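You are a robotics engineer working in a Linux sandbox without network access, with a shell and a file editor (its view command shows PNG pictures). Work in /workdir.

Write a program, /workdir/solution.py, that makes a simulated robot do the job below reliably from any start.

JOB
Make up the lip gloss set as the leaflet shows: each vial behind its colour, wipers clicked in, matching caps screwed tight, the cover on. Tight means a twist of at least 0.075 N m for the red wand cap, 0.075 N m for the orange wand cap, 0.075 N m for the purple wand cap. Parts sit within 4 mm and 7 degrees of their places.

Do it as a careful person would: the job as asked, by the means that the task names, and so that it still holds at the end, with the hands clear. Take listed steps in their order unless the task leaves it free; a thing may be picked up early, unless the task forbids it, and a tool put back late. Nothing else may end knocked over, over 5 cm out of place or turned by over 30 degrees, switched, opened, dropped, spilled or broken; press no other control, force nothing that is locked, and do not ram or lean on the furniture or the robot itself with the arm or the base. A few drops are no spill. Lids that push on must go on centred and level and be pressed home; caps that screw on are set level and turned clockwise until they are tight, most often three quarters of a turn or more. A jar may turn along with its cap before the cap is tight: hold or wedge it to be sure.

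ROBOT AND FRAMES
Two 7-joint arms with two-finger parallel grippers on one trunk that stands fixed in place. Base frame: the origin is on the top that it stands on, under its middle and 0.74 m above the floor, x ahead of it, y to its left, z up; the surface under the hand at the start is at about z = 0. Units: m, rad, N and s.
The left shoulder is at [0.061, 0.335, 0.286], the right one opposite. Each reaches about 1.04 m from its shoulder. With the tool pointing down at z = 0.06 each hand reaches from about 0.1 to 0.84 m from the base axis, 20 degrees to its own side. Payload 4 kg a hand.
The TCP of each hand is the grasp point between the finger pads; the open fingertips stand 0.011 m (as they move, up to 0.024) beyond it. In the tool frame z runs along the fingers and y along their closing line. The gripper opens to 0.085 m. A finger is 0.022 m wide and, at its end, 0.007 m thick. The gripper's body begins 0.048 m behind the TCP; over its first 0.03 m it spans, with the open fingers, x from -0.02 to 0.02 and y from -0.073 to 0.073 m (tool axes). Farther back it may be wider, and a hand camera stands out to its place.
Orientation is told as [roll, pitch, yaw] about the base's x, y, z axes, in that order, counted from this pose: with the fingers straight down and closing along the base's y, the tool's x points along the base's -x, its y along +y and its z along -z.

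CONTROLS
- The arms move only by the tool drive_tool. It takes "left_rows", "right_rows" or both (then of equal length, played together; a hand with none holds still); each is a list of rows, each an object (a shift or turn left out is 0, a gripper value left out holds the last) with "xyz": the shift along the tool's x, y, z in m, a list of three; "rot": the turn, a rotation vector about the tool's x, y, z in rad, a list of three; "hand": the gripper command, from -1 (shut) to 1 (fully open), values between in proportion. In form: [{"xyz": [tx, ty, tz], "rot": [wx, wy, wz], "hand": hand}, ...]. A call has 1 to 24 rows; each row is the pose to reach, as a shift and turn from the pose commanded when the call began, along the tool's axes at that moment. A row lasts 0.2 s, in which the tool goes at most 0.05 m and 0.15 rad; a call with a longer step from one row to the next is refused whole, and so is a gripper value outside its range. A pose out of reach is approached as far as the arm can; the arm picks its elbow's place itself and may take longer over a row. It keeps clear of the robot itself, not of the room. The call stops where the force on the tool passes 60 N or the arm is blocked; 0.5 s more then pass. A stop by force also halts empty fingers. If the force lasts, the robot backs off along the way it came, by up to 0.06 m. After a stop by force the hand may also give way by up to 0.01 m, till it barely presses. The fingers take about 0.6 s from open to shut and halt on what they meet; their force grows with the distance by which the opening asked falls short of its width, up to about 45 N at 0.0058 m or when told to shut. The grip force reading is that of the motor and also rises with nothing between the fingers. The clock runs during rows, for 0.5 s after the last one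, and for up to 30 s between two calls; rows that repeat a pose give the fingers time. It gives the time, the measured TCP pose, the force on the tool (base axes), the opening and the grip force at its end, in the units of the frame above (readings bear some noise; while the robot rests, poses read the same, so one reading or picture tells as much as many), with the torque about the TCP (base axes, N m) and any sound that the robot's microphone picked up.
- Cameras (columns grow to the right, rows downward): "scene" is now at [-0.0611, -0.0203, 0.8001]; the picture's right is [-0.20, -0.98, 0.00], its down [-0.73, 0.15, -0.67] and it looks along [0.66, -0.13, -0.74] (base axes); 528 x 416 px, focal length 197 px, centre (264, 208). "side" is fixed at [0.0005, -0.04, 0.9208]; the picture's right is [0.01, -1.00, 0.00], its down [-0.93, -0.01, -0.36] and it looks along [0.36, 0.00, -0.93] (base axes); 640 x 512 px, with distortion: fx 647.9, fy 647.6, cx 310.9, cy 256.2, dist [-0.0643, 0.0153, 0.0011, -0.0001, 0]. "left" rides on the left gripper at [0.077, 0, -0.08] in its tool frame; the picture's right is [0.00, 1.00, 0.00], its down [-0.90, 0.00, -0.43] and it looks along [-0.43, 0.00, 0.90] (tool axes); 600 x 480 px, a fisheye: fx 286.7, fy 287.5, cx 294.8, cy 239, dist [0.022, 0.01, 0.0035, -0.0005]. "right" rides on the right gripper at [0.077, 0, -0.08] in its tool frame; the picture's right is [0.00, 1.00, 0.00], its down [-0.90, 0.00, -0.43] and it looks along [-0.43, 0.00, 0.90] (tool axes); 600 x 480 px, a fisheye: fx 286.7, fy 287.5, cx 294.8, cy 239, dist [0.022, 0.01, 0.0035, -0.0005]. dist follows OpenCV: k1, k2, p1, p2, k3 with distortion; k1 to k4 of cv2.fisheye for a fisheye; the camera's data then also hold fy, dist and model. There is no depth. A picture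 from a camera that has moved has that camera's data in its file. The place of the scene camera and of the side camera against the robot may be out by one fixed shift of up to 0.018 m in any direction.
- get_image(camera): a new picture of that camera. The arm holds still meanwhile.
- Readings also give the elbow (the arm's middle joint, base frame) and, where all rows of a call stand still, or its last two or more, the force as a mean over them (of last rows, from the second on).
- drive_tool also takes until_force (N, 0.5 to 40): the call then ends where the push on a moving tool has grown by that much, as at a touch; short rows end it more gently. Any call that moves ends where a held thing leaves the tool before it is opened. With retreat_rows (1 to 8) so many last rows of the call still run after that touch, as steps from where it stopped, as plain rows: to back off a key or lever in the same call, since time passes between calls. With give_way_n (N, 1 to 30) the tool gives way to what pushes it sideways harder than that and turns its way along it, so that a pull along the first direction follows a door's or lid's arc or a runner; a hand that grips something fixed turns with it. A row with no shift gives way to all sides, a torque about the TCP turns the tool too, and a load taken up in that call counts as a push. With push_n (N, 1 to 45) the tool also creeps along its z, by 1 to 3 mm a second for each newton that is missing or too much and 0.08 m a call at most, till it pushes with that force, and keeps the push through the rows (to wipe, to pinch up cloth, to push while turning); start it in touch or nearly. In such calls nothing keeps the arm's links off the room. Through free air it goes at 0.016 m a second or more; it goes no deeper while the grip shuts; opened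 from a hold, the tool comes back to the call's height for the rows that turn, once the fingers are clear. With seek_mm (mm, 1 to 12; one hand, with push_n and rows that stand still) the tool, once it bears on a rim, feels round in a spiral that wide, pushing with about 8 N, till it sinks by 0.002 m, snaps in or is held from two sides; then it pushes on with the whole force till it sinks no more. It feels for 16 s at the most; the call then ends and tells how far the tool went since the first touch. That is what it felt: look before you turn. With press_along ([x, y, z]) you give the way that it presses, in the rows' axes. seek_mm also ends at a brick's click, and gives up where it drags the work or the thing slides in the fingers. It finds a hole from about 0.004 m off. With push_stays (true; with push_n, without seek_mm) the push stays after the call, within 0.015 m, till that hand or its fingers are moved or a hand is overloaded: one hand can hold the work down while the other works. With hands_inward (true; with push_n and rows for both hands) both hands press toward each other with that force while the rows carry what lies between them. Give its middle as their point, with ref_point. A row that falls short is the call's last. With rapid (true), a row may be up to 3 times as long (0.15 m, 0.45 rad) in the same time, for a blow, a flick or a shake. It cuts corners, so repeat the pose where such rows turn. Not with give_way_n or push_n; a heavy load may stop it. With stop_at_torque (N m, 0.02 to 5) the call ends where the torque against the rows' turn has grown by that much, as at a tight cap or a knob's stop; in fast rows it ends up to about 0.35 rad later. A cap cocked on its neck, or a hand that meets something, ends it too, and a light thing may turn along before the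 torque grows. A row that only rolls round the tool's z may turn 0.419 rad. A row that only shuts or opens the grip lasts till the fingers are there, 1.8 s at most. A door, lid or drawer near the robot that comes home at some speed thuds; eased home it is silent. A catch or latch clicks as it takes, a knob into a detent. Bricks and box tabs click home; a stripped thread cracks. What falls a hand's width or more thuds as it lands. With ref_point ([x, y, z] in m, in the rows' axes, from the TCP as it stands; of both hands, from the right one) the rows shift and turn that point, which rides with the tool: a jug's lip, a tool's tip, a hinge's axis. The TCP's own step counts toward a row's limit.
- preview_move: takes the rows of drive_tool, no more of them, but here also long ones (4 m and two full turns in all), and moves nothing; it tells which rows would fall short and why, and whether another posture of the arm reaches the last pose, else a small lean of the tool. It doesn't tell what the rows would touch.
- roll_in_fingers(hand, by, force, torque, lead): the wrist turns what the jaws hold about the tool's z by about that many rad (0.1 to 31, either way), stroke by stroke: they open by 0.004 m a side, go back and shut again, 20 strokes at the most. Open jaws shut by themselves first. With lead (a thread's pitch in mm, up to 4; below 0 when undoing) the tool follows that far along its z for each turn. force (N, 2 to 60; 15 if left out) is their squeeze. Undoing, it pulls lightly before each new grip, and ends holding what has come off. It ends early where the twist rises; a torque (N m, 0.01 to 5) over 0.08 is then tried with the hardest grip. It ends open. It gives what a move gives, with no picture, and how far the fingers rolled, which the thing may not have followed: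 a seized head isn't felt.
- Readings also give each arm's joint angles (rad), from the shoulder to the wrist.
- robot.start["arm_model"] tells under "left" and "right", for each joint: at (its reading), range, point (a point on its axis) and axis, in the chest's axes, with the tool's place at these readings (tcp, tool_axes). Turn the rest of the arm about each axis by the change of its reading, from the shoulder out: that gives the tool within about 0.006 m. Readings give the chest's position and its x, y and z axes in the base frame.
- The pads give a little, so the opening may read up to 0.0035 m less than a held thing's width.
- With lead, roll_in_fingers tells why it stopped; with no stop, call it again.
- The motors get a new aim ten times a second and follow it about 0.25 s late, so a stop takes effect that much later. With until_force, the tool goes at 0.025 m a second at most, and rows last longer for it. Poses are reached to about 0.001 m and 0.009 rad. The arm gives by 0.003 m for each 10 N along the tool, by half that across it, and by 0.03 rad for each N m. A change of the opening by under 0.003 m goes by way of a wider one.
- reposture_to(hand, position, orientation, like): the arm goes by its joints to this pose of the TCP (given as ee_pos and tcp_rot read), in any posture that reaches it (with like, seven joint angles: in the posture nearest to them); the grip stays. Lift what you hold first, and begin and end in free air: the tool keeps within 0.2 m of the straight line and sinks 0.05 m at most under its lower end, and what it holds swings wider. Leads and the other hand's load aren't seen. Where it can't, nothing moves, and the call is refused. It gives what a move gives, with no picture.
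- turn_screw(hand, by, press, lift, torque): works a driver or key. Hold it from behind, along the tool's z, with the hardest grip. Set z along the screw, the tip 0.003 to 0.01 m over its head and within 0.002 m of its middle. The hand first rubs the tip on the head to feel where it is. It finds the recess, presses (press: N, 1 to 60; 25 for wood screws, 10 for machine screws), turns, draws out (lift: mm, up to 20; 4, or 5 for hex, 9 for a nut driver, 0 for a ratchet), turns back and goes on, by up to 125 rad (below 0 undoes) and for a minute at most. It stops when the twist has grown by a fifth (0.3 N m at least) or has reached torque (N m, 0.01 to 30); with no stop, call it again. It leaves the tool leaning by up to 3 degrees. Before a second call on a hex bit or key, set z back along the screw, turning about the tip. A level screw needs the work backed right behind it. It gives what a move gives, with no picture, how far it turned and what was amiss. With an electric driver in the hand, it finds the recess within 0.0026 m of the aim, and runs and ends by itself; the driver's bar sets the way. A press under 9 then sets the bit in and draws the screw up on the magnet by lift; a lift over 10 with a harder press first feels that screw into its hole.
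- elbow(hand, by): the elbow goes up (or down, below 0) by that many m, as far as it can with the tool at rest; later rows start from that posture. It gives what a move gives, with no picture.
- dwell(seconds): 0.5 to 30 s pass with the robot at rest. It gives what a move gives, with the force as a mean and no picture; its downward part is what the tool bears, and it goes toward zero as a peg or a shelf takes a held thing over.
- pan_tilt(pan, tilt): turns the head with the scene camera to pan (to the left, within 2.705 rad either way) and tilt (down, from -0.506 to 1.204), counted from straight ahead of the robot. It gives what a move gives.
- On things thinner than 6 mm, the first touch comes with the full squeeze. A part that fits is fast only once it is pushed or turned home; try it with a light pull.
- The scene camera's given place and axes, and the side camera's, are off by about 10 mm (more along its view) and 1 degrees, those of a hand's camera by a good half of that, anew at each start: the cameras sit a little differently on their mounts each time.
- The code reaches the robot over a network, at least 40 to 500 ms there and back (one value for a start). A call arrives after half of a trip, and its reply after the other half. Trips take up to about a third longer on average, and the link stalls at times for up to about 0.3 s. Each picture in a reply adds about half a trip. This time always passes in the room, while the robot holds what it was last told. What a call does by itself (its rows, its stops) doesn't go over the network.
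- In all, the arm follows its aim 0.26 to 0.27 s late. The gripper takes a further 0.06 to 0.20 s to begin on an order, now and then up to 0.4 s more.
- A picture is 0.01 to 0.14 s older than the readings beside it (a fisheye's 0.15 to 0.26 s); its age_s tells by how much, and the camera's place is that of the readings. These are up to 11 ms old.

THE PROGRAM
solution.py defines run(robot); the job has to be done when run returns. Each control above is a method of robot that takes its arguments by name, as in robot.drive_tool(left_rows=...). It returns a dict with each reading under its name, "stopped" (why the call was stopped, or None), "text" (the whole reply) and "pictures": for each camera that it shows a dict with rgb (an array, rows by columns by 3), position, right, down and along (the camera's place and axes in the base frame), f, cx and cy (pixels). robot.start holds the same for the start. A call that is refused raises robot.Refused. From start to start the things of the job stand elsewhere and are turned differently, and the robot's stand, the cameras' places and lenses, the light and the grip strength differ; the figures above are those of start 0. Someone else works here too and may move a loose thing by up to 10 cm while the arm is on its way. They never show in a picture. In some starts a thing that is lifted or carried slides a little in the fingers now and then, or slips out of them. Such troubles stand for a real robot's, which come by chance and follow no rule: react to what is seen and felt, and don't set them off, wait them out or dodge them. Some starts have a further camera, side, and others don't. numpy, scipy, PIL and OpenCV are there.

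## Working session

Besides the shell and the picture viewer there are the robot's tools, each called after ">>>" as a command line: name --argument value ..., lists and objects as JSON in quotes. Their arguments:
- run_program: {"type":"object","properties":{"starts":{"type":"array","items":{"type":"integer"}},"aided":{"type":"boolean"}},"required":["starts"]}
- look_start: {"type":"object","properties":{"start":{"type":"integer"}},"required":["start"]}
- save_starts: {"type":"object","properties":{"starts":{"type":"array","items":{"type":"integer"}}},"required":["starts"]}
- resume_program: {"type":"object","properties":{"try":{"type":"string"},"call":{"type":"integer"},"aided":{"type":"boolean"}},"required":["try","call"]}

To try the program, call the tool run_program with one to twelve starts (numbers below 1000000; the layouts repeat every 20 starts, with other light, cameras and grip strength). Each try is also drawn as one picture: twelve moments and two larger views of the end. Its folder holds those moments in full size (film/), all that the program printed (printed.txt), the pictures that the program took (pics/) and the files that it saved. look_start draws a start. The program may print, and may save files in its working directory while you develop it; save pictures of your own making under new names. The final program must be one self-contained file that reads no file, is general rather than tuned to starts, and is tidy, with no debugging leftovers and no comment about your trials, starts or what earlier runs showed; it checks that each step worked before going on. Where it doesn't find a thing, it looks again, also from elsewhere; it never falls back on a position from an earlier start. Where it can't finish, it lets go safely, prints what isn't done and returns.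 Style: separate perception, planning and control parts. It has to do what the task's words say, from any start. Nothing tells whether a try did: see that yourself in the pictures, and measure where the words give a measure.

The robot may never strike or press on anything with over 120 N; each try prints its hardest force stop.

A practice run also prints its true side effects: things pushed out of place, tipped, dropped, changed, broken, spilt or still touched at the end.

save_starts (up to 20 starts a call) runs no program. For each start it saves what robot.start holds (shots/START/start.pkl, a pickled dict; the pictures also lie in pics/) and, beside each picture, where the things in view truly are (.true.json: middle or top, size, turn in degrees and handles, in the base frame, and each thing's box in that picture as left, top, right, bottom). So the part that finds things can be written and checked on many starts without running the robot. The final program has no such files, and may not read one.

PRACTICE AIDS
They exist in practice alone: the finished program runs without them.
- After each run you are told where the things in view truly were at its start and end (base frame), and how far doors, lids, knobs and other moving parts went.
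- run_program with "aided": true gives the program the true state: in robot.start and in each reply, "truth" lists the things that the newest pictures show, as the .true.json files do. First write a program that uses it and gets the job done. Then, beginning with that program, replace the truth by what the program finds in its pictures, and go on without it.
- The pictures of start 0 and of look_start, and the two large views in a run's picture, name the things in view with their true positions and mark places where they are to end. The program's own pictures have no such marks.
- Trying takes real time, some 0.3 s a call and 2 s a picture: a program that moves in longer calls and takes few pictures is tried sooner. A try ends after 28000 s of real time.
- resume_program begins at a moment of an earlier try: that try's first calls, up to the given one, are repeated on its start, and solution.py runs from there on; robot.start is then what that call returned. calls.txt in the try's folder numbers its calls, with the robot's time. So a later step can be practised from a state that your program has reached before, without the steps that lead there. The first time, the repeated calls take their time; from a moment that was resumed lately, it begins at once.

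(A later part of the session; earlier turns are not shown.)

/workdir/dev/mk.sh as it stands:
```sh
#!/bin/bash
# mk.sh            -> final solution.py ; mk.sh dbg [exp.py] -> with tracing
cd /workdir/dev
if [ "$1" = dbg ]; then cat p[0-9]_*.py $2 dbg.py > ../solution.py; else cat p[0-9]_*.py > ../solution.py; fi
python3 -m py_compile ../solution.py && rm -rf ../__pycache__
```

>>> run_program --starts '[69,70,71,72,73,75,76,77]'

```text
start 69: the program ran to its end; ended at 1165 s after 425 calls; force stops 0; side effects: none; picture: runs/030_start69/film.png
truly, at the start (base frame, m): gloss stand middle [0.256, 0.008, 0.015], turned -180.0 degrees; red gloss vial middle [0.369, 0.327, 0.044], turned -108.0 degrees; orange gloss vial middle [0.352, 0.274, 0.044], turned -108.0 degrees; purple gloss vial middle [0.385, 0.379, 0.044], turned -108.0 degrees; clear cover middle [0.357, -0.154, 0.058], turned -95.0 degrees; white wiper middle [0.316, 0.401, 0.017], turned -108.0 degrees; red wand cap middle [0.258, -0.201, 0.055], turned -95.0 degrees; white wiper middle [0.287, 0.365, 0.017], turned -142.0 degrees; orange wand cap middle [0.267, -0.091, 0.055], turned -95.0 degrees; white wiper middle [0.282, 0.296, 0.017], turned -108.0 degrees; purple wand cap middle [0.262, -0.146, 0.055], turned -95.0 degrees; gloss set leaflet middle [0.564, 0.052, 0.133], turned -90.0 degrees; wand board middle [0.307, -0.15, 0.032], turned -95.0 degrees; vial board middle [0.335, 0.337, 0.009], turned -108.0 degrees
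truly, at the end (base frame, m): gloss stand middle [0.255, 0.007, 0.015], turned 180.0 degrees; red gloss vial middle [0.297, 0.007, 0.048], turned 89.0 degrees; orange gloss vial middle [0.255, 0.006, 0.048], turned -91.0 degrees; purple gloss vial middle [0.213, 0.007, 0.048], turned -92.0 degrees; clear cover middle [0.255, 0.007, 0.061], turned 180.0 degrees; white wiper middle [0.213, 0.007, 0.078], turned 163.0 degrees; red wand cap middle [0.297, 0.007, 0.063], turned -66.0 degrees; white wiper middle [0.255, 0.006, 0.078], turned -112.0 degrees; orange wand cap middle [0.255, 0.006, 0.063], turned -156.0 degrees; white wiper middle [0.297, 0.007, 0.078], turned -143.0 degrees; purple wand cap middle [0.213, 0.007, 0.063], turned -127.0 degrees; vial board middle [0.335, 0.337, 0.009], turned -108.0 degrees; wand board middle [0.307, -0.15, 0.032], turned -95.0 degrees
The set is made up.

start 70: the program ran to its end; ended at 1423 s after 525 calls; force stops 0; side effects: none; picture: runs/030_start70/film.png
truly, at the start (base frame, m): gloss stand middle [0.339, -0.011, 0.015], turned -113.0 degrees; red gloss vial middle [0.33, 0.235, 0.044], turned -93.0 degrees; orange gloss vial middle [0.327, 0.18, 0.044], turned -93.0 degrees; purple gloss vial middle [0.317, 0.286, 0.044], turned -33.0 degrees; clear cover middle [0.334, -0.271, 0.058], turned -97.0 degrees; white wiper middle [0.26, 0.294, 0.017], turned -93.0 degrees; red wand cap middle [0.233, -0.315, 0.055], turned -97.0 degrees; white wiper middle [0.257, 0.239, 0.017], turned -93.0 degrees; orange wand cap middle [0.246, -0.206, 0.055], turned -97.0 degrees; white wiper middle [0.27, 0.178, 0.017], turned 136.0 degrees; purple wand cap middle [0.239, -0.261, 0.055], turned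 -97.0 degrees; gloss set leaflet middle [0.543, -0.051, 0.133], turned -92.0 degrees; wand board middle [0.284, -0.266, 0.032], turned -97.0 degrees; vial board middle [0.295, 0.237, 0.009], turned -93.0 degrees
truly, at the end (base frame, m): gloss stand middle [0.339, -0.011, 0.015], turned -117.0 degrees; red gloss vial middle [0.358, 0.027, 0.048], turned -27.0 degrees; orange gloss vial middle [0.339, -0.011, 0.048], turned 152.0 degrees; purple gloss vial middle [0.32, -0.049, 0.048], turned -119.0 degrees; clear cover middle [0.34, -0.011, 0.061], turned -117.0 degrees; white wiper middle [0.32, -0.049, 0.078], turned -43.0 degrees; red wand cap middle [0.358, 0.027, 0.063], turned 162.0 degrees; white wiper middle [0.339, -0.011, 0.078], turned 167.0 degrees; orange wand cap middle [0.339, -0.011, 0.063], turned -71.0 degrees; white wiper middle [0.358, 0.027, 0.078], turned 66.0 degrees; purple wand cap middle [0.32, -0.049, 0.063], turned -70.0 degrees; wand board middle [0.284, -0.266, 0.032], turned -97.0 degrees; vial board middle [0.295, 0.237, 0.009], turned -93.0 degrees; gloss set leaflet middle [0.543, -0.051, 0.133], turned -92.0 degrees
Trying again: the orange vial slipped out of the fingers
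Trying again: the orange vial slipped out of the fingers
Trying again: the orange vial slipped out of the fingers
Trying again: the wiper slipped out of the fingers
The set is made up.

start 71: the program ran to its end; ended at 1183 s after 387 calls; force stops 0; side effects: none; picture: runs/030_start71/film.png
truly, at the start (base frame, m): gloss stand middle [0.306, 0.02, 0.015], turned 134.0 degrees; red gloss vial middle [0.338, 0.277, 0.044], turned -118.0 degrees; orange gloss vial middle [0.325, 0.238, 0.044], turned -104.0 degrees; purple gloss vial middle [0.351, 0.345, 0.044], turned -104.0 degrees; clear cover middle [0.328, -0.212, 0.058], turned -84.0 degrees; white wiper middle [0.28, 0.362, 0.017], turned -104.0 degrees; red wand cap middle [0.24, -0.277, 0.055], turned -84.0 degrees; white wiper middle [0.267, 0.309, 0.017], turned -104.0 degrees; orange wand cap middle [0.228, -0.167, 0.055], turned -84.0 degrees; white wiper middle [0.254, 0.255, 0.017], turned -104.0 degrees; purple wand cap middle [0.234, -0.222, 0.055], turned -84.0 degrees; gloss set leaflet middle [0.545, 0.093, 0.133], turned -88.0 degrees; vial board middle [0.304, 0.3, 0.009], turned -104.0 degrees; wand board middle [0.279, -0.217, 0.032], turned -84.0 degrees
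truly, at the end (base frame, m): gloss stand middle [0.293, 0.023, 0.015], turned 137.0 degrees; red gloss vial middle [0.324, -0.006, 0.048], turned 137.0 degrees; orange gloss vial middle [0.293, 0.023, 0.048], turned -132.0 degrees; purple gloss vial middle [0.351, 0.345, 0.044], turned -104.0 degrees; clear cover middle [0.328, -0.212, 0.058], turned -84.0 degrees; white wiper middle [0.28, 0.362, 0.017], turned -104.0 degrees; red wand cap middle [0.24, -0.277, 0.055], turned -84.0 degrees; white wiper middle [0.267, 0.309, 0.017], turned -104.0 degrees; orange wand cap middle [0.228, -0.167, 0.055], turned -84.0 degrees; white wiper middle [0.254, 0.255, 0.017], turned -104.0 degrees; purple wand cap middle [0.234, -0.222, 0.055], turned -84.0 degrees; vial board middle [0.304, 0.3, 0.009], turned -104.0 degrees; wand board middle [0.279, -0.217, 0.032], turned -84.0 degrees; gloss set leaflet middle [0.545, 0.093, 0.133], turned -88.0 degrees
Trying again: the orange vial does not go in
Trying again: the orange vial is not in its place
Trying again: the orange vial does not go in
Trying again: the orange vial does not go in
Trying again: the orange vial does not go in
Trying again: the orange vial does not go in
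Trying again: the orange vial does not go in
Stopped, as the orange vial does not go in.
Still to do: stand the orange vial behind its colour; stand the purple vial behind its colour; click a wiper into the red vial; click a wiper into the orange vial; click a wiper into the purple vial; screw the red cap tight; screw the orange cap tight; screw the purple cap tight; put the cover on.

start 72: the program ran to its end; ended at 1132 s after 419 calls; force stops 0; side effects: none; picture: runs/030_start72/film.png
truly, at the start (base frame, m): gloss stand middle [0.334, 0.078, 0.015], turned -68.0 degrees; red gloss vial middle [0.289, 0.308, 0.044], turned -97.0 degrees; orange gloss vial middle [0.282, 0.253, 0.044], turned -97.0 degrees; purple gloss vial middle [0.295, 0.362, 0.044], turned -97.0 degrees; clear cover middle [0.309, -0.173, 0.058], turned -86.0 degrees; white wiper middle [0.232, 0.38, 0.017], turned 10.0 degrees; red wand cap middle [0.218, -0.234, 0.055], turned -86.0 degrees; white wiper middle [0.23, 0.33, 0.017], turned 159.0 degrees; orange wand cap middle [0.21, -0.125, 0.055], turned -86.0 degrees; white wiper middle [0.23, 0.276, 0.017], turned -45.0 degrees; purple wand cap middle [0.214, -0.179, 0.055], turned -86.0 degrees; gloss set leaflet middle [0.51, 0.054, 0.133], turned -87.0 degrees; wand board middle [0.259, -0.176, 0.032], turned -86.0 degrees; vial board middle [0.254, 0.312, 0.009], turned -97.0 degrees
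truly, at the end (base frame, m): gloss stand middle [0.334, 0.078, 0.015], turned -70.0 degrees; red gloss vial middle [0.32, 0.117, 0.048], turned 109.0 degrees; orange gloss vial middle [0.334, 0.078, 0.048], turned -162.0 degrees; purple gloss vial middle [0.348, 0.039, 0.048], turned -162.0 degrees; clear cover middle [0.335, 0.078, 0.061], turned -70.0 degrees; white wiper middle [0.348, 0.039, 0.078], turned -87.0 degrees; red wand cap middle [0.32, 0.117, 0.063], turned -147.0 degrees; white wiper middle [0.334, 0.078, 0.078], turned 64.0 degrees; orange wand cap middle [0.334, 0.078, 0.063], turned -58.0 degrees; white wiper middle [0.32, 0.117, 0.078], turned -104.0 degrees; purple wand cap middle [0.348, 0.039, 0.063], turned 1.0 degrees; vial board middle [0.254, 0.312, 0.009], turned -97.0 degrees; wand board middle [0.259, -0.176, 0.032], turned -86.0 degrees; gloss set leaflet middle [0.51, 0.054, 0.133], turned -87.0 degrees
The set is made up.

start 73: the program ran to its end; ended at 1081 s after 444 calls; force stops 0; side effects: none; picture: runs/030_start73/film.png
truly, at the start (base frame, m): gloss stand middle [0.292, 0.043, 0.015], turned -46.0 degrees; red gloss vial middle [0.389, 0.291, 0.044], turned -92.0 degrees; orange gloss vial middle [0.387, 0.236, 0.044], turned -92.0 degrees; purple gloss vial middle [0.402, 0.364, 0.044], turned 97.0 degrees; clear cover middle [0.372, -0.252, 0.058], turned -69.0 degrees; white wiper middle [0.309, 0.36, 0.017], turned -109.0 degrees; red wand cap middle [0.304, -0.338, 0.055], turned -69.0 degrees; white wiper middle [0.316, 0.294, 0.017], turned -92.0 degrees; orange wand cap middle [0.264, -0.235, 0.055], turned -69.0 degrees; white wiper middle [0.314, 0.239, 0.017], turned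 -92.0 degrees; purple wand cap middle [0.284, -0.286, 0.055], turned -69.0 degrees; gloss set leaflet middle [0.568, 0.02, 0.133], turned -90.0 degrees; wand board middle [0.326, -0.27, 0.032], turned -69.0 degrees; vial board middle [0.354, 0.292, 0.009], turned -92.0 degrees
truly, at the end (base frame, m): gloss stand middle [0.29, 0.044, 0.015], turned -48.0 degrees; red gloss vial middle [0.261, 0.075, 0.048], turned -49.0 degrees; orange gloss vial middle [0.29, 0.044, 0.048], turned -139.0 degrees; purple gloss vial middle [0.318, 0.013, 0.048], turned 41.0 degrees; clear cover middle [0.29, 0.044, 0.061], turned 132.0 degrees; white wiper middle [0.318, 0.013, 0.078], turned -114.0 degrees; red wand cap middle [0.261, 0.075, 0.063], turned 79.0 degrees; white wiper middle [0.29, 0.044, 0.078], turned -157.0 degrees; orange wand cap middle [0.29, 0.044, 0.063], turned 19.0 degrees; white wiper middle [0.261, 0.075, 0.078], turned -152.0 degrees; purple wand cap middle [0.318, 0.013, 0.063], turned 49.0 degrees; wand board middle [0.326, -0.27, 0.032], turned -69.0 degrees; vial board middle [0.353, 0.293, 0.009], turned -93.0 degrees
The set is made up.

start 75: the program ran to its end; ended at 2915 s after 954 calls; force stops 0; side effects: none; picture: runs/030_start75/film.png
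truly, at the start (base frame, m): gloss stand middle [0.298, 0.039, 0.015], turned -29.0 degrees; red gloss vial middle [0.345, 0.293, 0.044], turned -93.0 degrees; orange gloss vial middle [0.342, 0.238, 0.044], turned -93.0 degrees; purple gloss vial middle [0.328, 0.343, 0.044], turned -15.0 degrees; clear cover middle [0.37, -0.255, 0.058], turned -104.0 degrees; white wiper middle [0.275, 0.352, 0.017], turned -93.0 degrees; red wand cap middle [0.265, -0.286, 0.055], turned -104.0 degrees; white wiper middle [0.272, 0.297, 0.017], turned -93.0 degrees; orange wand cap middle [0.291, -0.179, 0.055], turned -104.0 degrees; white wiper middle [0.284, 0.238, 0.017], turned 161.0 degrees; purple wand cap middle [0.278, -0.232, 0.055], turned -104.0 degrees; gloss set leaflet middle [0.549, 0.044, 0.133], turned -91.0 degrees; wand board middle [0.322, -0.243, 0.032], turned -104.0 degrees; vial board middle [0.31, 0.295, 0.009], turned -93.0 degrees
truly, at the end (base frame, m): gloss stand middle [0.298, 0.039, 0.015], turned -29.0 degrees; red gloss vial middle [0.261, 0.06, 0.048], turned -31.0 degrees; orange gloss vial middle [0.307, -0.035, 0.011], turned -20.0 degrees; purple gloss vial middle [0.335, 0.019, 0.048], turned -29.0 degrees; clear cover middle [0.37, -0.255, 0.058], turned -104.0 degrees; white wiper middle [0.335, 0.019, 0.078], turned 173.0 degrees; red wand cap middle [0.261, 0.06, 0.063], turned -106.0 degrees; white wiper middle [0.278, -0.025, 0.011], turned -108.0 degrees; orange wand cap middle [0.287, -0.028, 0.011], turned -109.0 degrees; white wiper middle [0.261, 0.06, 0.078], turned 161.0 degrees; purple wand cap middle [0.278, -0.232, 0.055], turned -104.0 degrees; vial board middle [0.309, 0.295, 0.009], turned -93.0 degrees; wand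 board middle [0.322, -0.243, 0.032], turned -104.0 degrees
Trying again: the wiper slipped out of the fingers
Trying again: the wiper slipped out of the fingers
Trying again: the left arm was stopped: stopped in row 7 (left hand): the force on the tool changed by as much as was asked; the commanded pose now lies on the row's line, as far along as the tool got
Trying again: the orange cap is not in its place
Trying again: the fingers missed the orange cap
Trying again: the fingers missed the orange cap
Trying again: the fingers missed the orange cap
Trying again: the orange cap does not go in
Trying again: the orange cap is nowhere to be seen
Trying again: the orange cap is nowhere to be seen
Stopped, as the orange cap is nowhere to be seen.
Still to do: screw the orange cap tight; screw the purple cap tight; put the cover on.

start 76: the program ran to its end; ended at 1108 s after 429 calls; force stops 0; side effects: none; picture: runs/030_start76/film.png
truly, at the start (base frame, m): gloss stand middle [0.278, 0.03, 0.015], turned 1.0 degrees; red gloss vial middle [0.33, 0.315, 0.044], turned 57.0 degrees; orange gloss vial middle [0.308, 0.246, 0.044], turned -92.0 degrees; purple gloss vial middle [0.329, 0.37, 0.044], turned 97.0 degrees; clear cover middle [0.295, -0.176, 0.058], turned -58.0 degrees; white wiper middle [0.238, 0.358, 0.017], turned -92.0 degrees; red wand cap middle [0.243, -0.273, 0.055], turned -58.0 degrees; white wiper middle [0.237, 0.303, 0.017], turned -92.0 degrees; orange wand cap middle [0.186, -0.18, 0.055], turned -58.0 degrees; white wiper middle [0.235, 0.248, 0.017], turned -92.0 degrees; purple wand cap middle [0.215, -0.226, 0.055], turned -58.0 degrees; gloss set leaflet middle [0.502, 0.094, 0.133], turned -88.0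 degrees; wand board middle [0.253, -0.203, 0.032], turned -58.0 degrees; vial board middle [0.275, 0.302, 0.009], turned -92.0 degrees
truly, at the end (base frame, m): gloss stand middle [0.278, 0.03, 0.015], turned -1.0 degrees; red gloss vial middle [0.236, 0.031, 0.048], turned -92.0 degrees; orange gloss vial middle [0.278, 0.03, 0.048], turned -92.0 degrees; purple gloss vial middle [0.32, 0.029, 0.048], turned 87.0 degrees; clear cover middle [0.277, 0.031, 0.061], turned 179.0 degrees; white wiper middle [0.32, 0.029, 0.078], turned -127.0 degrees; red wand cap middle [0.236, 0.031, 0.063], turned -62.0 degrees; white wiper middle [0.278, 0.03, 0.078], turned -127.0 degrees; orange wand cap middle [0.278, 0.03, 0.063], turned -121.0 degrees; white wiper middle [0.236, 0.031, 0.078], turned -71.0 degrees; purple wand cap middle [0.32, 0.029, 0.063], turned -91.0 degrees; vial board middle [0.274, 0.302, 0.009], turned -92.0 degrees; wand board middle [0.253, -0.203, 0.032], turned -58.0 degrees; gloss set leaflet middle [0.502, 0.094, 0.133], turned -88.0 degrees
The set is made up.

start 77: the program ran to its end; ended at 1153 s after 434 calls; force stops 0; side effects: none; picture: runs/030_start77/film.png
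truly, at the start (base frame, m): gloss stand middle [0.283, 0.152, 0.015], turned 101.0 degrees; red gloss vial middle [0.276, 0.382, 0.044], turned -95.0 degrees; orange gloss vial middle [0.271, 0.327, 0.044], turned -95.0 degrees; purple gloss vial middle [0.281, 0.437, 0.044], turned -95.0 degrees; clear cover middle [0.265, -0.144, 0.058], turned -83.0 degrees; white wiper middle [0.208, 0.444, 0.017], turned -95.0 degrees; red wand cap middle [0.177, -0.21, 0.055], turned -83.0 degrees; white wiper middle [0.203, 0.389, 0.017], turned -95.0 degrees; orange wand cap middle [0.165, -0.1, 0.055], turned -83.0 degrees; white wiper middle [0.198, 0.334, 0.017], turned -95.0 degrees; purple wand cap middle [0.153, -0.149, 0.055], turned 62.0 degrees; wand board middle [0.216, -0.15, 0.032], turned -83.0 degrees; gloss set leaflet middle [0.455, 0.092, 0.133], turned -92.0 degrees; vial board middle [0.241, 0.385, 0.009], turned -95.0 degrees
truly, at the end (base frame, m): gloss stand middle [0.283, 0.153, 0.015], turned 98.0 degrees; red gloss vial middle [0.289, 0.111, 0.048], turned 97.0 degrees; orange gloss vial middle [0.283, 0.153, 0.048], turned -83.0 degrees; purple gloss vial middle [0.277, 0.194, 0.048], turned 96.0 degrees; clear cover middle [0.283, 0.153, 0.061], turned -82.0 degrees; white wiper middle [0.277, 0.194, 0.078], turned 138.0 degrees; red wand cap middle [0.289, 0.111, 0.063], turned 152.0 degrees; white wiper middle [0.283, 0.153, 0.078], turned 174.0 degrees; orange wand cap middle [0.283, 0.153, 0.063], turned -56.0 degrees; white wiper middle [0.289, 0.111, 0.078], turned -133.0 degrees; purple wand cap middle [0.277, 0.194, 0.063], turned -60.0 degrees; vial board middle [0.241, 0.385, 0.009], turned -95.0 degrees; wand board middle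 [0.216, -0.15, 0.032], turned -83.0 degrees; gloss set leaflet middle [0.455, 0.092, 0.133], turned -92.0 degrees
The set is made up.
```

View /workdir/runs/030_start71/film.png

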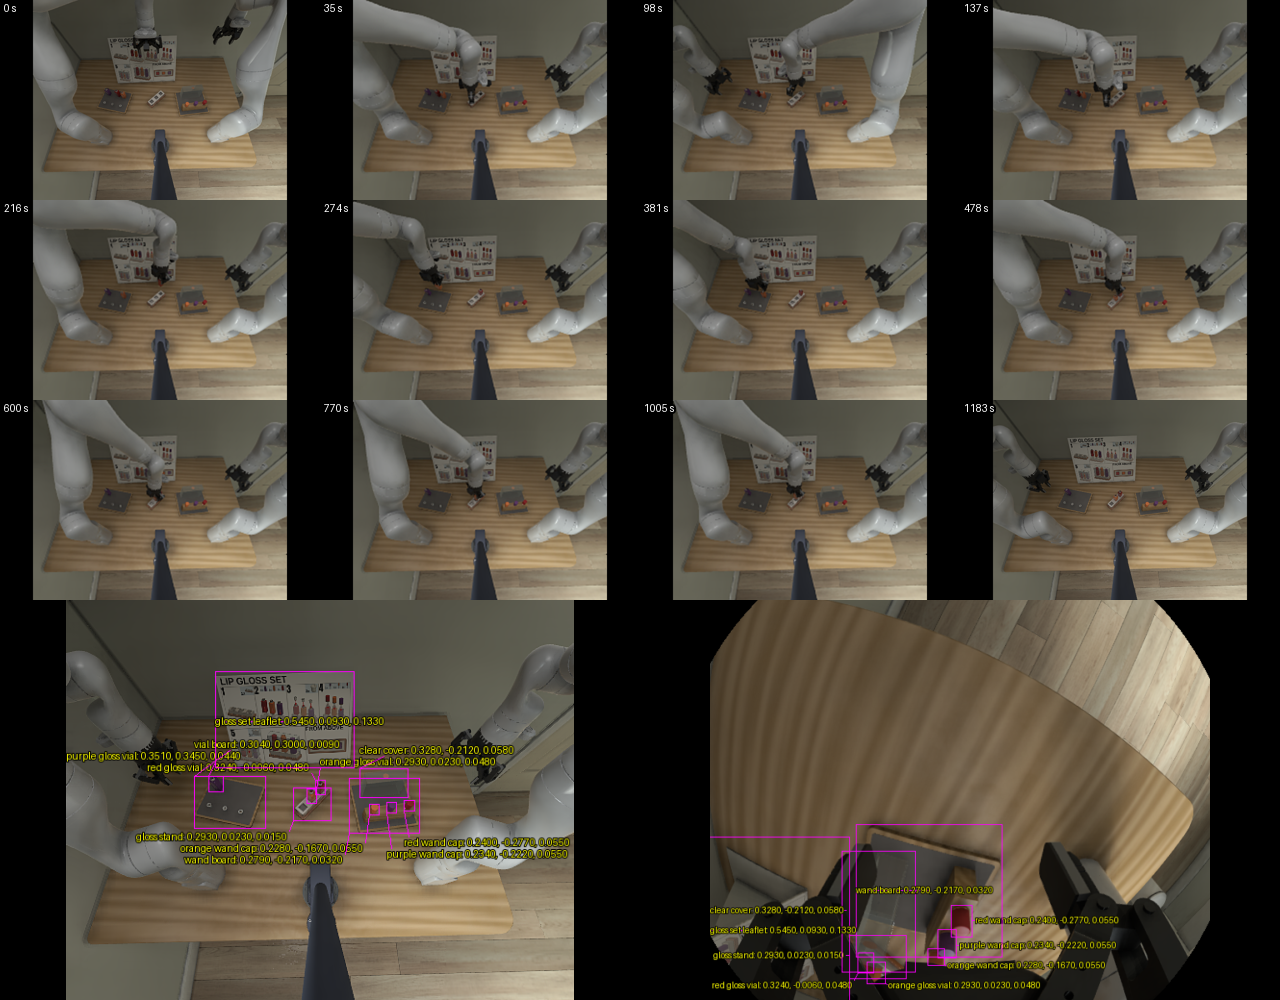

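View /workdir/runs/030_start75/film.png

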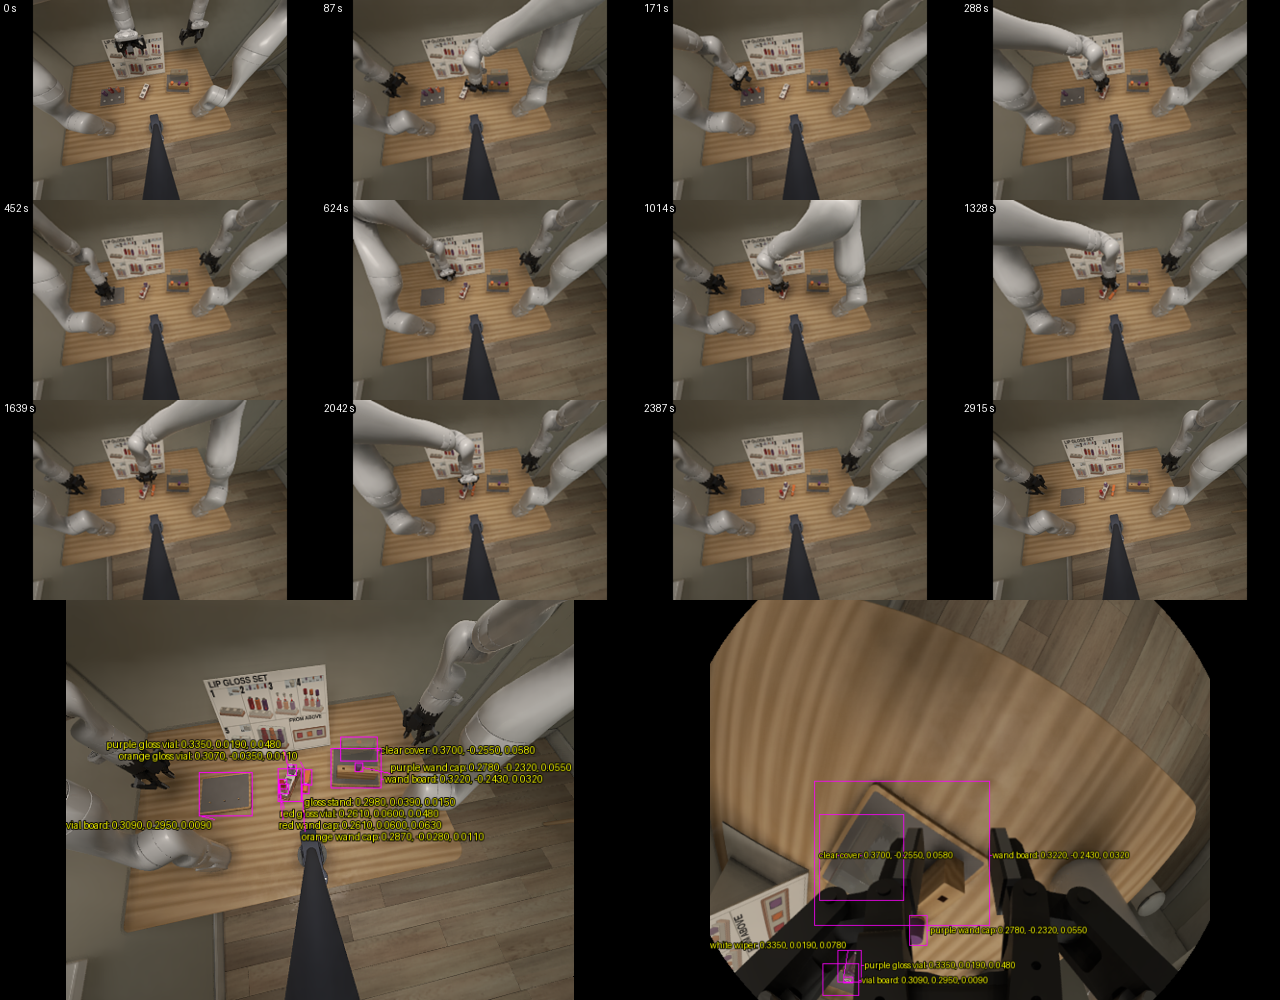

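```bash
cd /workdir/runs/030_start71; ls; ls pics | wc -l; sed -n 55,130p calls.txt | cut -c1-200; cat /workdir/dev/dbg.py; cat /workdir/dev/v4.py
```

```text
calls.txt
film
film.png
pics
printed.txt
solution.py
160
55 193.7 s drive_tool
56 194.0 s get_image
57 198.2 s drive_tool
58 199.4 s drive_tool
59 200.7 s drive_tool
60 201.9 s drive_tool
61 203.1 s drive_tool
62 204.6 s drive_tool
63 206.2 s drive_tool
64 208.6 s drive_tool
65 211.2 s drive_tool
66 215.7 s reposture_to
67 219.9 s drive_tool
68 220.3 s get_image
69 224.2 s drive_tool
70 225.5 s drive_tool
71 226.8 s drive_tool
72 231.3 s drive_tool
73 232.6 s drive_tool
74 235.2 s drive_tool
75 237.2 s reposture_to
76 237.6 s get_image
77 243.4 s reposture_to
78 243.7 s get_image
79 246.9 s reposture_to
80 247.2 s get_image
81 254.6 s reposture_to
82 255.0 s get_image
83 257.6 s reposture_to
84 258.9 s drive_tool
85 261.8 s drive_tool
86 262.1 s get_image
87 266.2 s drive_tool
88 267.4 s drive_tool
89 268.7 s drive_tool
90 270.9 s drive_tool
91 273.6 s drive_tool
92 276.2 s reposture_to
93 280.4 s drive_tool
94 280.8 s get_image
95 284.2 s drive_tool
96 301.8 s drive_tool
97 304.3 s drive_tool
98 305.6 s reposture_to
99 309.9 s drive_tool
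100 310.2 s get_image
101 313.4 s drive_tool
102 315.4 s reposture_to
103 315.7 s get_image
104 319.6 s reposture_to
105 319.9 s get_image
106 324.9 s reposture_to
107 329.1 s drive_tool
108 329.4 s get_image
109 332.9 s drive_tool
110 342.7 s drive_tool
111 345.3 s drive_tool
112 347.8 s reposture_to
113 353.4 s drive_tool
114 355.9 s drive_tool
115 357.5 s drive_tool
116 359.9 s drive_tool
117 361.8 s reposture_to
118 362.1 s get_image
119 369.5 s reposture_to
120 369.8 s get_image
121 376.8 s reposture_to
122 378.4 s drive_tool
123 381.2 s drive_tool
124 381.5 s get_image
125 385.5 s drive_tool
126 387.0 s drive_tool
127 389.2 s drive_tool
128 391.8 s drive_tool
129 394.3 s reposture_to
130 398.6 s drive_tool

# ---- development only ----
import warnings; warnings.filterwarnings("ignore",message="Gimbal",module="")
import pickle as _pk, sys as _sys, traceback as _tb, time as _time
_LOG=[]; _F=open('trace.txt','w'); _STATE={'T':{}}
np.set_printoptions(linewidth=200,suppress=True,precision=2)
def note(*a): print(*a,file=_F); _F.flush()
def ps(P): return '%s %s'%(np.round(P[:3,3]*1e3,1),np.round(np.degrees(Rotation.from_matrix(P[:3,:3]).as_euler('xyz')),1))
_call=Link.call
def _logged(self,control,**a):
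    _STATE['n']=_STATE.get('n',0)+1
    who='>'.join(f.name for f in _tb.extract_stack()[:-1] if f.filename.endswith('solution.py') and f.name not in('run','drive','attempt','travel','install') and not f.name.startswith(('<','_')))
    try: r=_call(self,control,**a)
    except Exception as e: note('#%d'%_STATE['n'],who,control,'EXC',e); raise
    if r.get('truth'): _STATE['truth']=r['truth']
    opt={k:(round(v,3) if isinstance(v,float) else v) for k,v in a.items() if not k.endswith('rows') and k not in('like','position','orientation','hand','seconds')}
    if 'clock' in r:
        extra=[x for x in r['text'].split('\n') if not x.startswith(('left_','right_','chest','head','clock','truth')) and 'joints allow' not in x and 'stops so far' not in x]
        for h in SIDES:
            if a.get('hand')==h or h+'_rows' in a or (control=='dwell' and h==_STATE.get('h')):
                _STATE['h']=h
                note('#%d'%_STATE['n'],'t=%.0f'%r['clock'],who,opt or '',h[0].upper(),np.array(r[h+'_ee_pos'])*1e3,r[h+'_tcp_rot'],'F',r[h+'_force'],'T',r[h+'_ft_torque'],'w %.1f'%(r[h+'_gripper_width']*1e3),r[h+'_gripper_force'],'q',np.round(r[h+'_joint angles'],1),'|',' / '.join(extra))
    else: note('#%d'%_STATE['n'],who,'PIC',len(_LOG))
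    _STATE['who']=who
    return r
Link.call=_logged
_look0=Arm.look
def _look(self,*a,**k):
    v=_look0(self,*a,**k); v.index=len(_LOG); J=_STATE.get('job')
    _LOG.append(dict(side=self.side,png=cv2.imencode('.png',np.clip(v.rgb/v.camera.gain+.5,0,255).astype(np.uint8))[1],tool=v.tool,opening=v.opening,cam=v.camera.__dict__,truth=_STATE.get('truth'),who=_STATE['who'],call=_STATE['n'],
        load=[(b.pose,b.low,b.high) for b in v.load],held=self.load and (self.load.thing.name,self.load.pose),scene=J and [(t.name,t.pose) for t in J.scene.known()]))
    return v
Arm.look=_look
_NAMES={'stand':'gloss stand','leaflet':'gloss set leaflet','cover':'clear cover','wiper':'white wiper'}
_OFF={'vial':(0,0,.035),'cap':(0,0,-.0097),'wiper':(0,0,.0075),'cover':(0,0,.049),'stand':(0,0,.015),'leaflet':(.0965,0,.133),'board':(0,0,0)}
def _err(thing,pose):
    n=_NAMES.get(thing.name,thing.name.replace(' cap',' wand cap') if 'cap' in thing.name else thing.name.replace(' vial',' gloss vial'))
    L=[t for t in _STATE.get('truth') or [] if t['name']==n]; c=apply(pose,_OFF[thing.model.kind])
    if not L: return ''
    t=min(L,key=lambda t:length(c-t['centre'])); return 'ERR %s yaw %s tilt %s'%(np.round((c-t['centre'])*1e3,1),t['yaw'],t['tilt'])
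_search=search
def search(*a,**k):
    t=_time.process_time(); f=_search(*a,**k); _STATE['fit']='sup %.2f'%f.support if f else 'none'; _STATE['fit']+=' %.1fs'%(_time.process_time()-t); return f
_locate=Scene.locate
def _loc(self,thing,views,*a,**k):
    r=_locate(self,thing,views,*a,**k); note('  LOC',thing.name,[v.index for v in views][:6],r,_STATE['fit'],*((ps(thing.pose),_err(thing,thing.pose)) if r else ())); return r
Scene.locate=_loc
_confirm=Scene.confirm
def _conf(self,thing,view):
    f=fit_shape(thing.model.shape(thing.pose),thing.pose,[view],freedom(0.0003,0.0003,spin=0.003),self.screens(thing),2)
    r=_confirm(self,thing,view); note('  CONF',thing.name,r,'sup %.2f/%d'%(f.support,len(f.hits[0])),ps(thing.pose),_err(thing,thing.pose)); return r
Scene.confirm=_conf
_rh=refine_held
def refine_held(model,guess,view,*r):
    f=_rh(model,guess,view,*r); th=[a.load.thing for a in _STATE['job'].arms if a.load][0]
    note('  HELD',th.name,'sup %.2f/%d'%(f.support,len(f.hits[0])),'moved',ps(inverse(guess)@f.pose),_err(th,f.pose)); return f
refine_held=refine_held
_sb=Setback.__init__
def _sbi(self,*a): note('  SETBACK',*a); _sb(self,*a)
Setback.__init__=_sbi
_ji=Job.__init__
def _jinit(self,robot): _ji(self,robot); _STATE['job']=self
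Job.__init__=_jinit
_run=run
def run(robot):
    _STATE['truth']=robot.start.get('truth'); t=_time.time()
    try: _run(robot)
    except BaseException: note(_tb.format_exc()); raise
    finally: _pk.dump(_LOG,open('log.pkl','wb')); note('END real %.0f cpu %.0f mem %d'%(_time.time()-t,_time.process_time(),__import__('resource').getrusage(0).ru_maxrss/1024))
from dv import *
r,s=int(sys.argv[1]),sys.argv[2]; idx=list(map(int,sys.argv[3].split(',')))
L=log(r,s); ims=[]
for i in idx:
    im=np.ascontiguousarray(cv2.imdecode(L[i]['png'],-1)[::-1,::-1]); cv2.putText(im,str(i),(5,25),0,.8,(0,255,0),2); ims.append(im)
sheet(ims,int(sys.argv[4]) if len(sys.argv)>4 else 3,'/workdir/view/a.png',float(sys.argv[5]) if len(sys.argv)>5 else .8)
```

```bash
cd /workdir/dev && mkdir -p bak30 && cp p[0-9]_*.py bak30/ && ./mk.sh dbg
```

```text
(no output)
```

>>> run_program --starts '[71,75]' --aided true

```text
start 71: the program ran to its end; ended at 1430 s after 510 calls; force stops 0; side effects: none; picture: runs/031_start71/film.png
truly, at the start (base frame, m): gloss stand middle [0.306, 0.02, 0.015], turned 134.0 degrees; red gloss vial middle [0.338, 0.277, 0.044], turned -118.0 degrees; orange gloss vial middle [0.325, 0.238, 0.044], turned -104.0 degrees; purple gloss vial middle [0.351, 0.345, 0.044], turned -104.0 degrees; clear cover middle [0.328, -0.212, 0.058], turned -84.0 degrees; white wiper middle [0.28, 0.362, 0.017], turned -104.0 degrees; red wand cap middle [0.24, -0.277, 0.055], turned -84.0 degrees; white wiper middle [0.267, 0.309, 0.017], turned -104.0 degrees; orange wand cap middle [0.228, -0.167, 0.055], turned -84.0 degrees; white wiper middle [0.254, 0.255, 0.017], turned -104.0 degrees; purple wand cap middle [0.234, -0.222, 0.055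], turned -84.0 degrees; gloss set leaflet middle [0.545, 0.093, 0.133], turned -88.0 degrees; vial board middle [0.304, 0.3, 0.009], turned -104.0 degrees; wand board middle [0.279, -0.217, 0.032], turned -84.0 degrees
truly, at the end (base frame, m): gloss stand middle [0.307, 0.02, 0.015], turned 131.0 degrees; red gloss vial middle [0.334, -0.011, 0.048], turned 130.0 degrees; orange gloss vial middle [0.306, 0.02, 0.048], turned -140.0 degrees; purple gloss vial middle [0.279, 0.051, 0.048], turned -141.0 degrees; clear cover middle [0.306, 0.02, 0.061], turned -49.0 degrees; white wiper middle [0.279, 0.051, 0.078], turned -176.0 degrees; red wand cap middle [0.334, -0.011, 0.063], turned 2.0 degrees; white wiper middle [0.306, 0.02, 0.078], turned -176.0 degrees; orange wand cap middle [0.306, 0.02, 0.063], turned 4.0 degrees; white wiper middle [0.334, -0.011, 0.078], turned -99.0 degrees; purple wand cap middle [0.279, 0.051, 0.063], turned 7.0 degrees; vial board middle [0.304, 0.3, 0.009], turned -104.0 degrees; wand board middle [0.279, -0.217, 0.032], turned -84.0 degrees; gloss set leaflet middle [0.545, 0.093, 0.133], turned -88.0 degrees
Trying again: the cover slipped out of the fingers
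The set is made up.

start 75: the program ran to its end; ended at 1096 s after 439 calls; force stops 0; side effects: none; picture: runs/031_start75/film.png
truly, at the start (base frame, m): gloss stand middle [0.298, 0.039, 0.015], turned -29.0 degrees; red gloss vial middle [0.345, 0.293, 0.044], turned -93.0 degrees; orange gloss vial middle [0.342, 0.238, 0.044], turned -93.0 degrees; purple gloss vial middle [0.328, 0.343, 0.044], turned -15.0 degrees; clear cover middle [0.37, -0.255, 0.058], turned -104.0 degrees; white wiper middle [0.275, 0.352, 0.017], turned -93.0 degrees; red wand cap middle [0.265, -0.286, 0.055], turned -104.0 degrees; white wiper middle [0.272, 0.297, 0.017], turned -93.0 degrees; orange wand cap middle [0.291, -0.179, 0.055], turned -104.0 degrees; white wiper middle [0.284, 0.238, 0.017], turned 161.0 degrees; purple wand cap middle [0.278, -0.232, 0.055], turned -104.0 degrees; gloss set leaflet middle [0.549, 0.044, 0.133], turned -91.0 degrees; wand board middle [0.322, -0.243, 0.032], turned -104.0 degrees; vial board middle [0.31, 0.295, 0.009], turned -93.0 degrees
truly, at the end (base frame, m): gloss stand middle [0.298, 0.04, 0.015], turned -33.0 degrees; red gloss vial middle [0.263, 0.062, 0.048], turned -33.0 degrees; orange gloss vial middle [0.298, 0.04, 0.048], turned -124.0 degrees; purple gloss vial middle [0.333, 0.017, 0.048], turned -35.0 degrees; clear cover middle [0.297, 0.04, 0.061], turned 147.0 degrees; white wiper middle [0.333, 0.017, 0.078], turned -155.0 degrees; red wand cap middle [0.263, 0.062, 0.063], turned -111.0 degrees; white wiper middle [0.298, 0.04, 0.078], turned -129.0 degrees; orange wand cap middle [0.298, 0.04, 0.063], turned -139.0 degrees; white wiper middle [0.263, 0.062, 0.078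], turned 160.0 degrees; purple wand cap middle [0.333, 0.017, 0.063], turned -138.0 degrees; vial board middle [0.31, 0.296, 0.009], turned -94.0 degrees; wand board middle [0.322, -0.243, 0.032], turned -104.0 degrees
The set is made up.
```

```bash
cd /workdir/runs/030_start71; ls pics | head -12; cat pics/$(ls pics | grep json | sed -n 30p); echo; grep -n get_image calls.txt | awk '{print NR": call "$1, $2}' | tr '\n' ';' | cut -c1-2500
```

```text
000_left.json
000_left.png
000_right.json
000_right.png
000_scene.json
000_scene.png
000_side.json
000_side.png
007_left.json
007_left.png
009_left.json
009_left.png
{"position": [0.3885, -0.065, 0.1977], "right": [-0.7186, -0.6955, -0.0034], "down": [-0.6276, 0.6463, 0.434], "along": [-0.2996, 0.314, -0.9008], "f": 286.7, "cx": 294.8, "cy": 239.0, "fy": 287.5, "dist": [0.022, 0.01, 0.0035, -0.0005], "model": "fisheye", "age_s": 0.222}
1: call 5:5 20.7;2: call 7:7 25.0;3: call 9:9 28.1;4: call 11:11 30.7;5: call 13:13 35.0;6: call 15:15 38.0;7: call 17:17 44.8;8: call 19:19 49.0;9: call 21:21 52.1;10: call 23:23 54.7;11: call 25:25 59.0;12: call 27:27 62.1;13: call 29:29 88.5;14: call 31:31 92.6;15: call 33:33 98.8;16: call 35:35 103.6;17: call 37:37 108.7;18: call 40:40 123.2;19: call 42:42 128.2;20: call 44:44 133.2;21: call 46:46 137.0;22: call 48:48 143.3;23: call 50:50 176.7;24: call 52:52 184.3;25: call 56:56 194.0;26: call 68:68 220.3;27: call 76:76 237.6;28: call 78:78 243.7;29: call 80:80 247.2;30: call 82:82 255.0;31: call 86:86 262.1;32: call 94:94 280.8;33: call 100:100 310.2;34: call 103:103 315.7;35: call 105:105 319.9;36: call 108:108 329.4;37: call 118:118 362.1;38: call 120:120 369.8;39: call 124:124 381.5;40: call 131:131 399.0;41: call 142:142 432.0;42: call 144:144 438.2;43: call 146:146 447.8;44: call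 148:148 453.1;45: call 150:150 456.9;46: call 152:152 464.6;47: call 153:153 465.8;48: call 155:155 473.5;49: call 159:159 482.3;50: call 168:168 500.9;51: call 175:175 532.9;52: call 187:187 577.4;53: call 189:189 583.5;54: call 193:193 595.8;55: call 204:204 617.0;56: call 215:215 653.9;57: call 234:234 707.1;58: call 236:236 713.4;59: call 240:240 725.4;60: call 247:247 742.1;61: call 258:258 778.5;62: call 274:274 826.9;63: call 276:276 833.1;64: call 280:280 845.2;65: call 287:287 861.8;66: call 298:298 898.2;67: call 311:311 943.5;68: call 313:313 949.7;69: call 317:317 961.9;70: call 326:326 981.5;71: call 333:333 1013.6;72: call 348:348 1060.0;73: call 350:350 1066.1;74: call 354:354 1078.2;75: call 361:361 1094.8;76: call 372:372 1131.5;
```

```bash
cd /workdir/dev && cat p3_scene.py
```

```text
# ======================================================================================
# Perception: what is known of the scene
# ======================================================================================

NEAREST_LEAFLET = shift(0.33, -0.04)
TALLEST_PART = 0.115
COVER_ON_END = 0.15


@dataclass(eq=False)
class Thing:
    """A thing with its pose, which is None while it is lost or held, and the views that showed it."""
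    name: str
    model: Model
    pose: np.ndarray = None
    views: tuple = ()
    last_place: tuple = (0.3, 0.0, 0.0)
    last_axis: tuple = (1.0, 0.0, 0.0)
    doubted_at: np.ndarray = None

    @property
    def middle(self):
        return apply(self.pose, self.model.standing.middle)

    @property
    def boxes(self):
        return [box.moved(self.pose) for box in self.model.boxes]

    @property
    def top(self):
        return max(box.corners()[:, 2].max() for box in self.boxes)

    @property
    def landmarks(self):
        """Its middle and its highest corners, which a good view of the thing shows."""
        corners = self.boxes[0].corners()
        return np.r_[corners[np.argsort(corners[:, 2])[4:]], [self.middle]]

    def turn_round(self):
        """Swap the front and the back, which its outline does not tell apart."""
        self.pose = self.pose @ turn(z=np.pi)
        self.last_axis = self.pose[:3, 0]


def room_boxes(leaflet):
    """The robot's fixed parts, the shelf over the leaflet, the walls behind it and to its left,
    and a safety margin round all of it but its foot."""
    x, y = leaflet[:2, 3]
    shoulders = [block(0.055, 0.055, 0, 0.34).moved(shift(0.061, side * 0.335)) for side in (1, -1)]
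    corners = [((-0.2, -0.045, 0), (0.05, 0.045, 0.9)), ((x - 0.02, -1, 0.64), (1, 1, 1)),
               ((x + 0.22, -1, 0), (1, 1, 1)), ((-1, y + 0.60, 0), (1, 1, 1))]
    margin = block(0, LEAFLET_HALF, 0.07, LEAFLET_HEIGHT).grown(0.013).moved(leaflet @ turn(y=LEAFLET_LEAN))
    return [*shoulders, *(Box(np.eye(4), low, high) for low, high in corners), margin]


class Scene:
    """The things of the job, kept up to date from views."""

    def __init__(self):
        pegs = [block(PEG_RADIUS, PEG_RADIUS, 0, PEG_TOP).moved(shift(*peg)) for peg in PEGS]
        self.leaflet = Thing("leaflet", leaflet_model(), NEAREST_LEAFLET)
        self.stand = Thing("stand", stand_model())
        self.vials = {colour: Thing(f"{colour} vial", vial_model(colour)) for colour in COLOURS}
        self.wipers = {colour: Thing("wiper", wiper_model()) for colour in COLOURS}
        self.caps = {colour: Thing(f"{colour} cap", cap_model(colour)) for colour in COLOURS}
        self.cover = Thing("cover", cover_model())
        self.vial_board = Thing("vial board", board_model(VIAL_FELT_HALF, *pegs))
        self.wand_board = Thing("wand board", board_model(WAND_FELT_HALF, Box(np.eye(4), *RACK_CORNERS)))
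        self.parts = [*self.vials.values(), *self.caps.values(), *self.wipers.values(), self.cover]
        self.seated = {}

    def known(self):
        things = (self.leaflet, self.stand, *self.parts, self.vial_board, self.wand_board)
        return [thing for thing in things if (self.stand if thing in self.seated else thing).pose is not None]

    def screens(self, thing):
        """Boxes that may hide a thing; they are wide enough to blot out its twins and the leaflet's pictures."""
        margins = {thing.name: 0.005, self.leaflet.name: 0.012}
        exempt = [thing, self.cover, *(self.seated if thing is self.stand else ())]
        return [box.grown(margins.get(other.name, 0.0005)) for other in self.known() if other not in exempt
                for box in other.boxes if box.high[2] > BOARD_TOP]

    def skyline(self, held):
        """The height that no resting part rises above.  A cover that has got lost may be standing on its end."""
        lost = self.cover.views and self.cover.pose is None and self.cover not in held
        tops = [part.top for part in self.parts if part.pose is not None]
        return max([COVER_ON_END if lost else TALLEST_PART, *tops])

    def put(self, thing, pose, views=()):
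        """Note a thing's pose; what is seated in the stand moves with it."""
        if thing.model.symmetry == 2 and thing.last_axis @ pose[:3, 0] < 0:
            pose = pose @ turn(z=np.pi)
        thing.pose = on_table(pose) if thing is self.stand else thing.model.settled(pose)
        thing.views, thing.last_place, thing.last_axis = tuple(views), thing.middle, pose[:3, 0]
        if thing is self.stand:
            for part, seat in self.seated.items():
                part.pose = thing.pose @ seat

    def seat(self, thing, seated=True):
        """Note whether a part rides with the stand."""
        self.seated.pop(thing, None)
        if seated:
            self.seated[thing] = inverse(self.stand.pose) @ thing.pose
        self.stand.model.standing.riders = [box.grown(0.0005).moved(seat) for part, seat in self.seated.items()
                                            if part is not self.cover for box in part.model.boxes]

    def lose(self, thing):
        self.seat(thing, False)
        thing.pose = None

    def barred(self, thing):
        """Boxes in which a thing's middle can't be: the leaflet's footprint, the rack, the stand and its parts."""
        boxes = [Box(self.leaflet.pose, (0.012, -LEAFLET_HALF, -1), (LEAFLET_DEPTH, LEAFLET_HALF, 1))]
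        for board in (self.vial_board, self.wand_board):
            if board is not thing and board.pose is not None:
                boxes += [box.grown(0.022 if thing is self.stand else -0.005) for box in board.boxes]
        if thing in self.parts and self.stand.pose is not None:
            boxes += [self.stand.boxes[0].grown(0.005), *(part.boxes[0].grown(-0.002) for part in self.seated)]
        return boxes

    def locate(self, thing, views, near=None, sure=False, decoys=()):
        """Find a thing in views, outside the decoy boxes, and note its pose.  Returns whether it was found."""
        screens, barred = [*self.screens(thing), *decoys], [*self.barred(thing), *decoys]
        fit = search(thing.model, views, screens, barred, thing.pose, near)
        if fit is None or (sure and fit.support < thing.model.sure_support):
            return False
        self.put(thing, fit.pose, [edges.view for edges in fit.edges])
        return True

    def touch_up(self, thing, views):
        self.put(thing, refine(thing.model, thing.pose, views, self.screens(thing), 5).pose, views)

    def locate_all(self, views):
        self.put(self.leaflet, sight_leaflet(self.leaflet.model, views))
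        for part in self.parts:
            self.locate(part, views)
        for board, parts in ((self.vial_board, self.vials), (self.wand_board, self.caps)):
            near = np.median([part.last_place for part in parts.values()], 0)
            if self.locate(board, views, near) and apply(inverse(board.pose), near)[1] > 0:
                board.turn_round()

    def missing(self, thing, views):
        """Whether views that show a thing's place fail to show the thing there."""
        shape, screens = thing.model.shape(thing.pose), self.screens(thing)
        fit = fit_shape(shape, thing.pose, views, freedom(0.0003, 0.0003, spin=0.003), screens, 2)
        return len(np.concatenate(fit.hits)) >= 16 and fit.support < 0.7 * thing.model.least_support

    def track(self, thing, views):
        """Find a thing again in close views, and follow the things around it that have been moved.
        Returns whether it was found."""
        for other in self.known():
            distance = length((other.middle - thing.middle)[:2])
            if other is not thing and other not in self.seated and distance < 0.17:
                beneath = other is self.stand and distance < 0.06
                if self.missing(other, views):
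                    self.locate(other, views, other.middle, sure=not beneath)
                elif beneath:
                    self.touch_up(other, views)
        self.seat(thing, False)
        return self.locate(thing, views)

    def confirm(self, thing, view):
        """Whether a new view still shows a thing in its place; if so it joins the fit of its pose.
        A doubt is not raised twice in a row where a closer look has found the thing unmoved."""
        cleared = thing.doubted_at is not None and length(thing.middle - thing.doubted_at) < 0.003
        thing.doubted_at = None
        if not self.missing(thing, [view]):
            self.touch_up(thing, [*thing.views[-4:], view])
        elif not cleared:
            thing.doubted_at = thing.middle
        return thing.doubted_at is None
```

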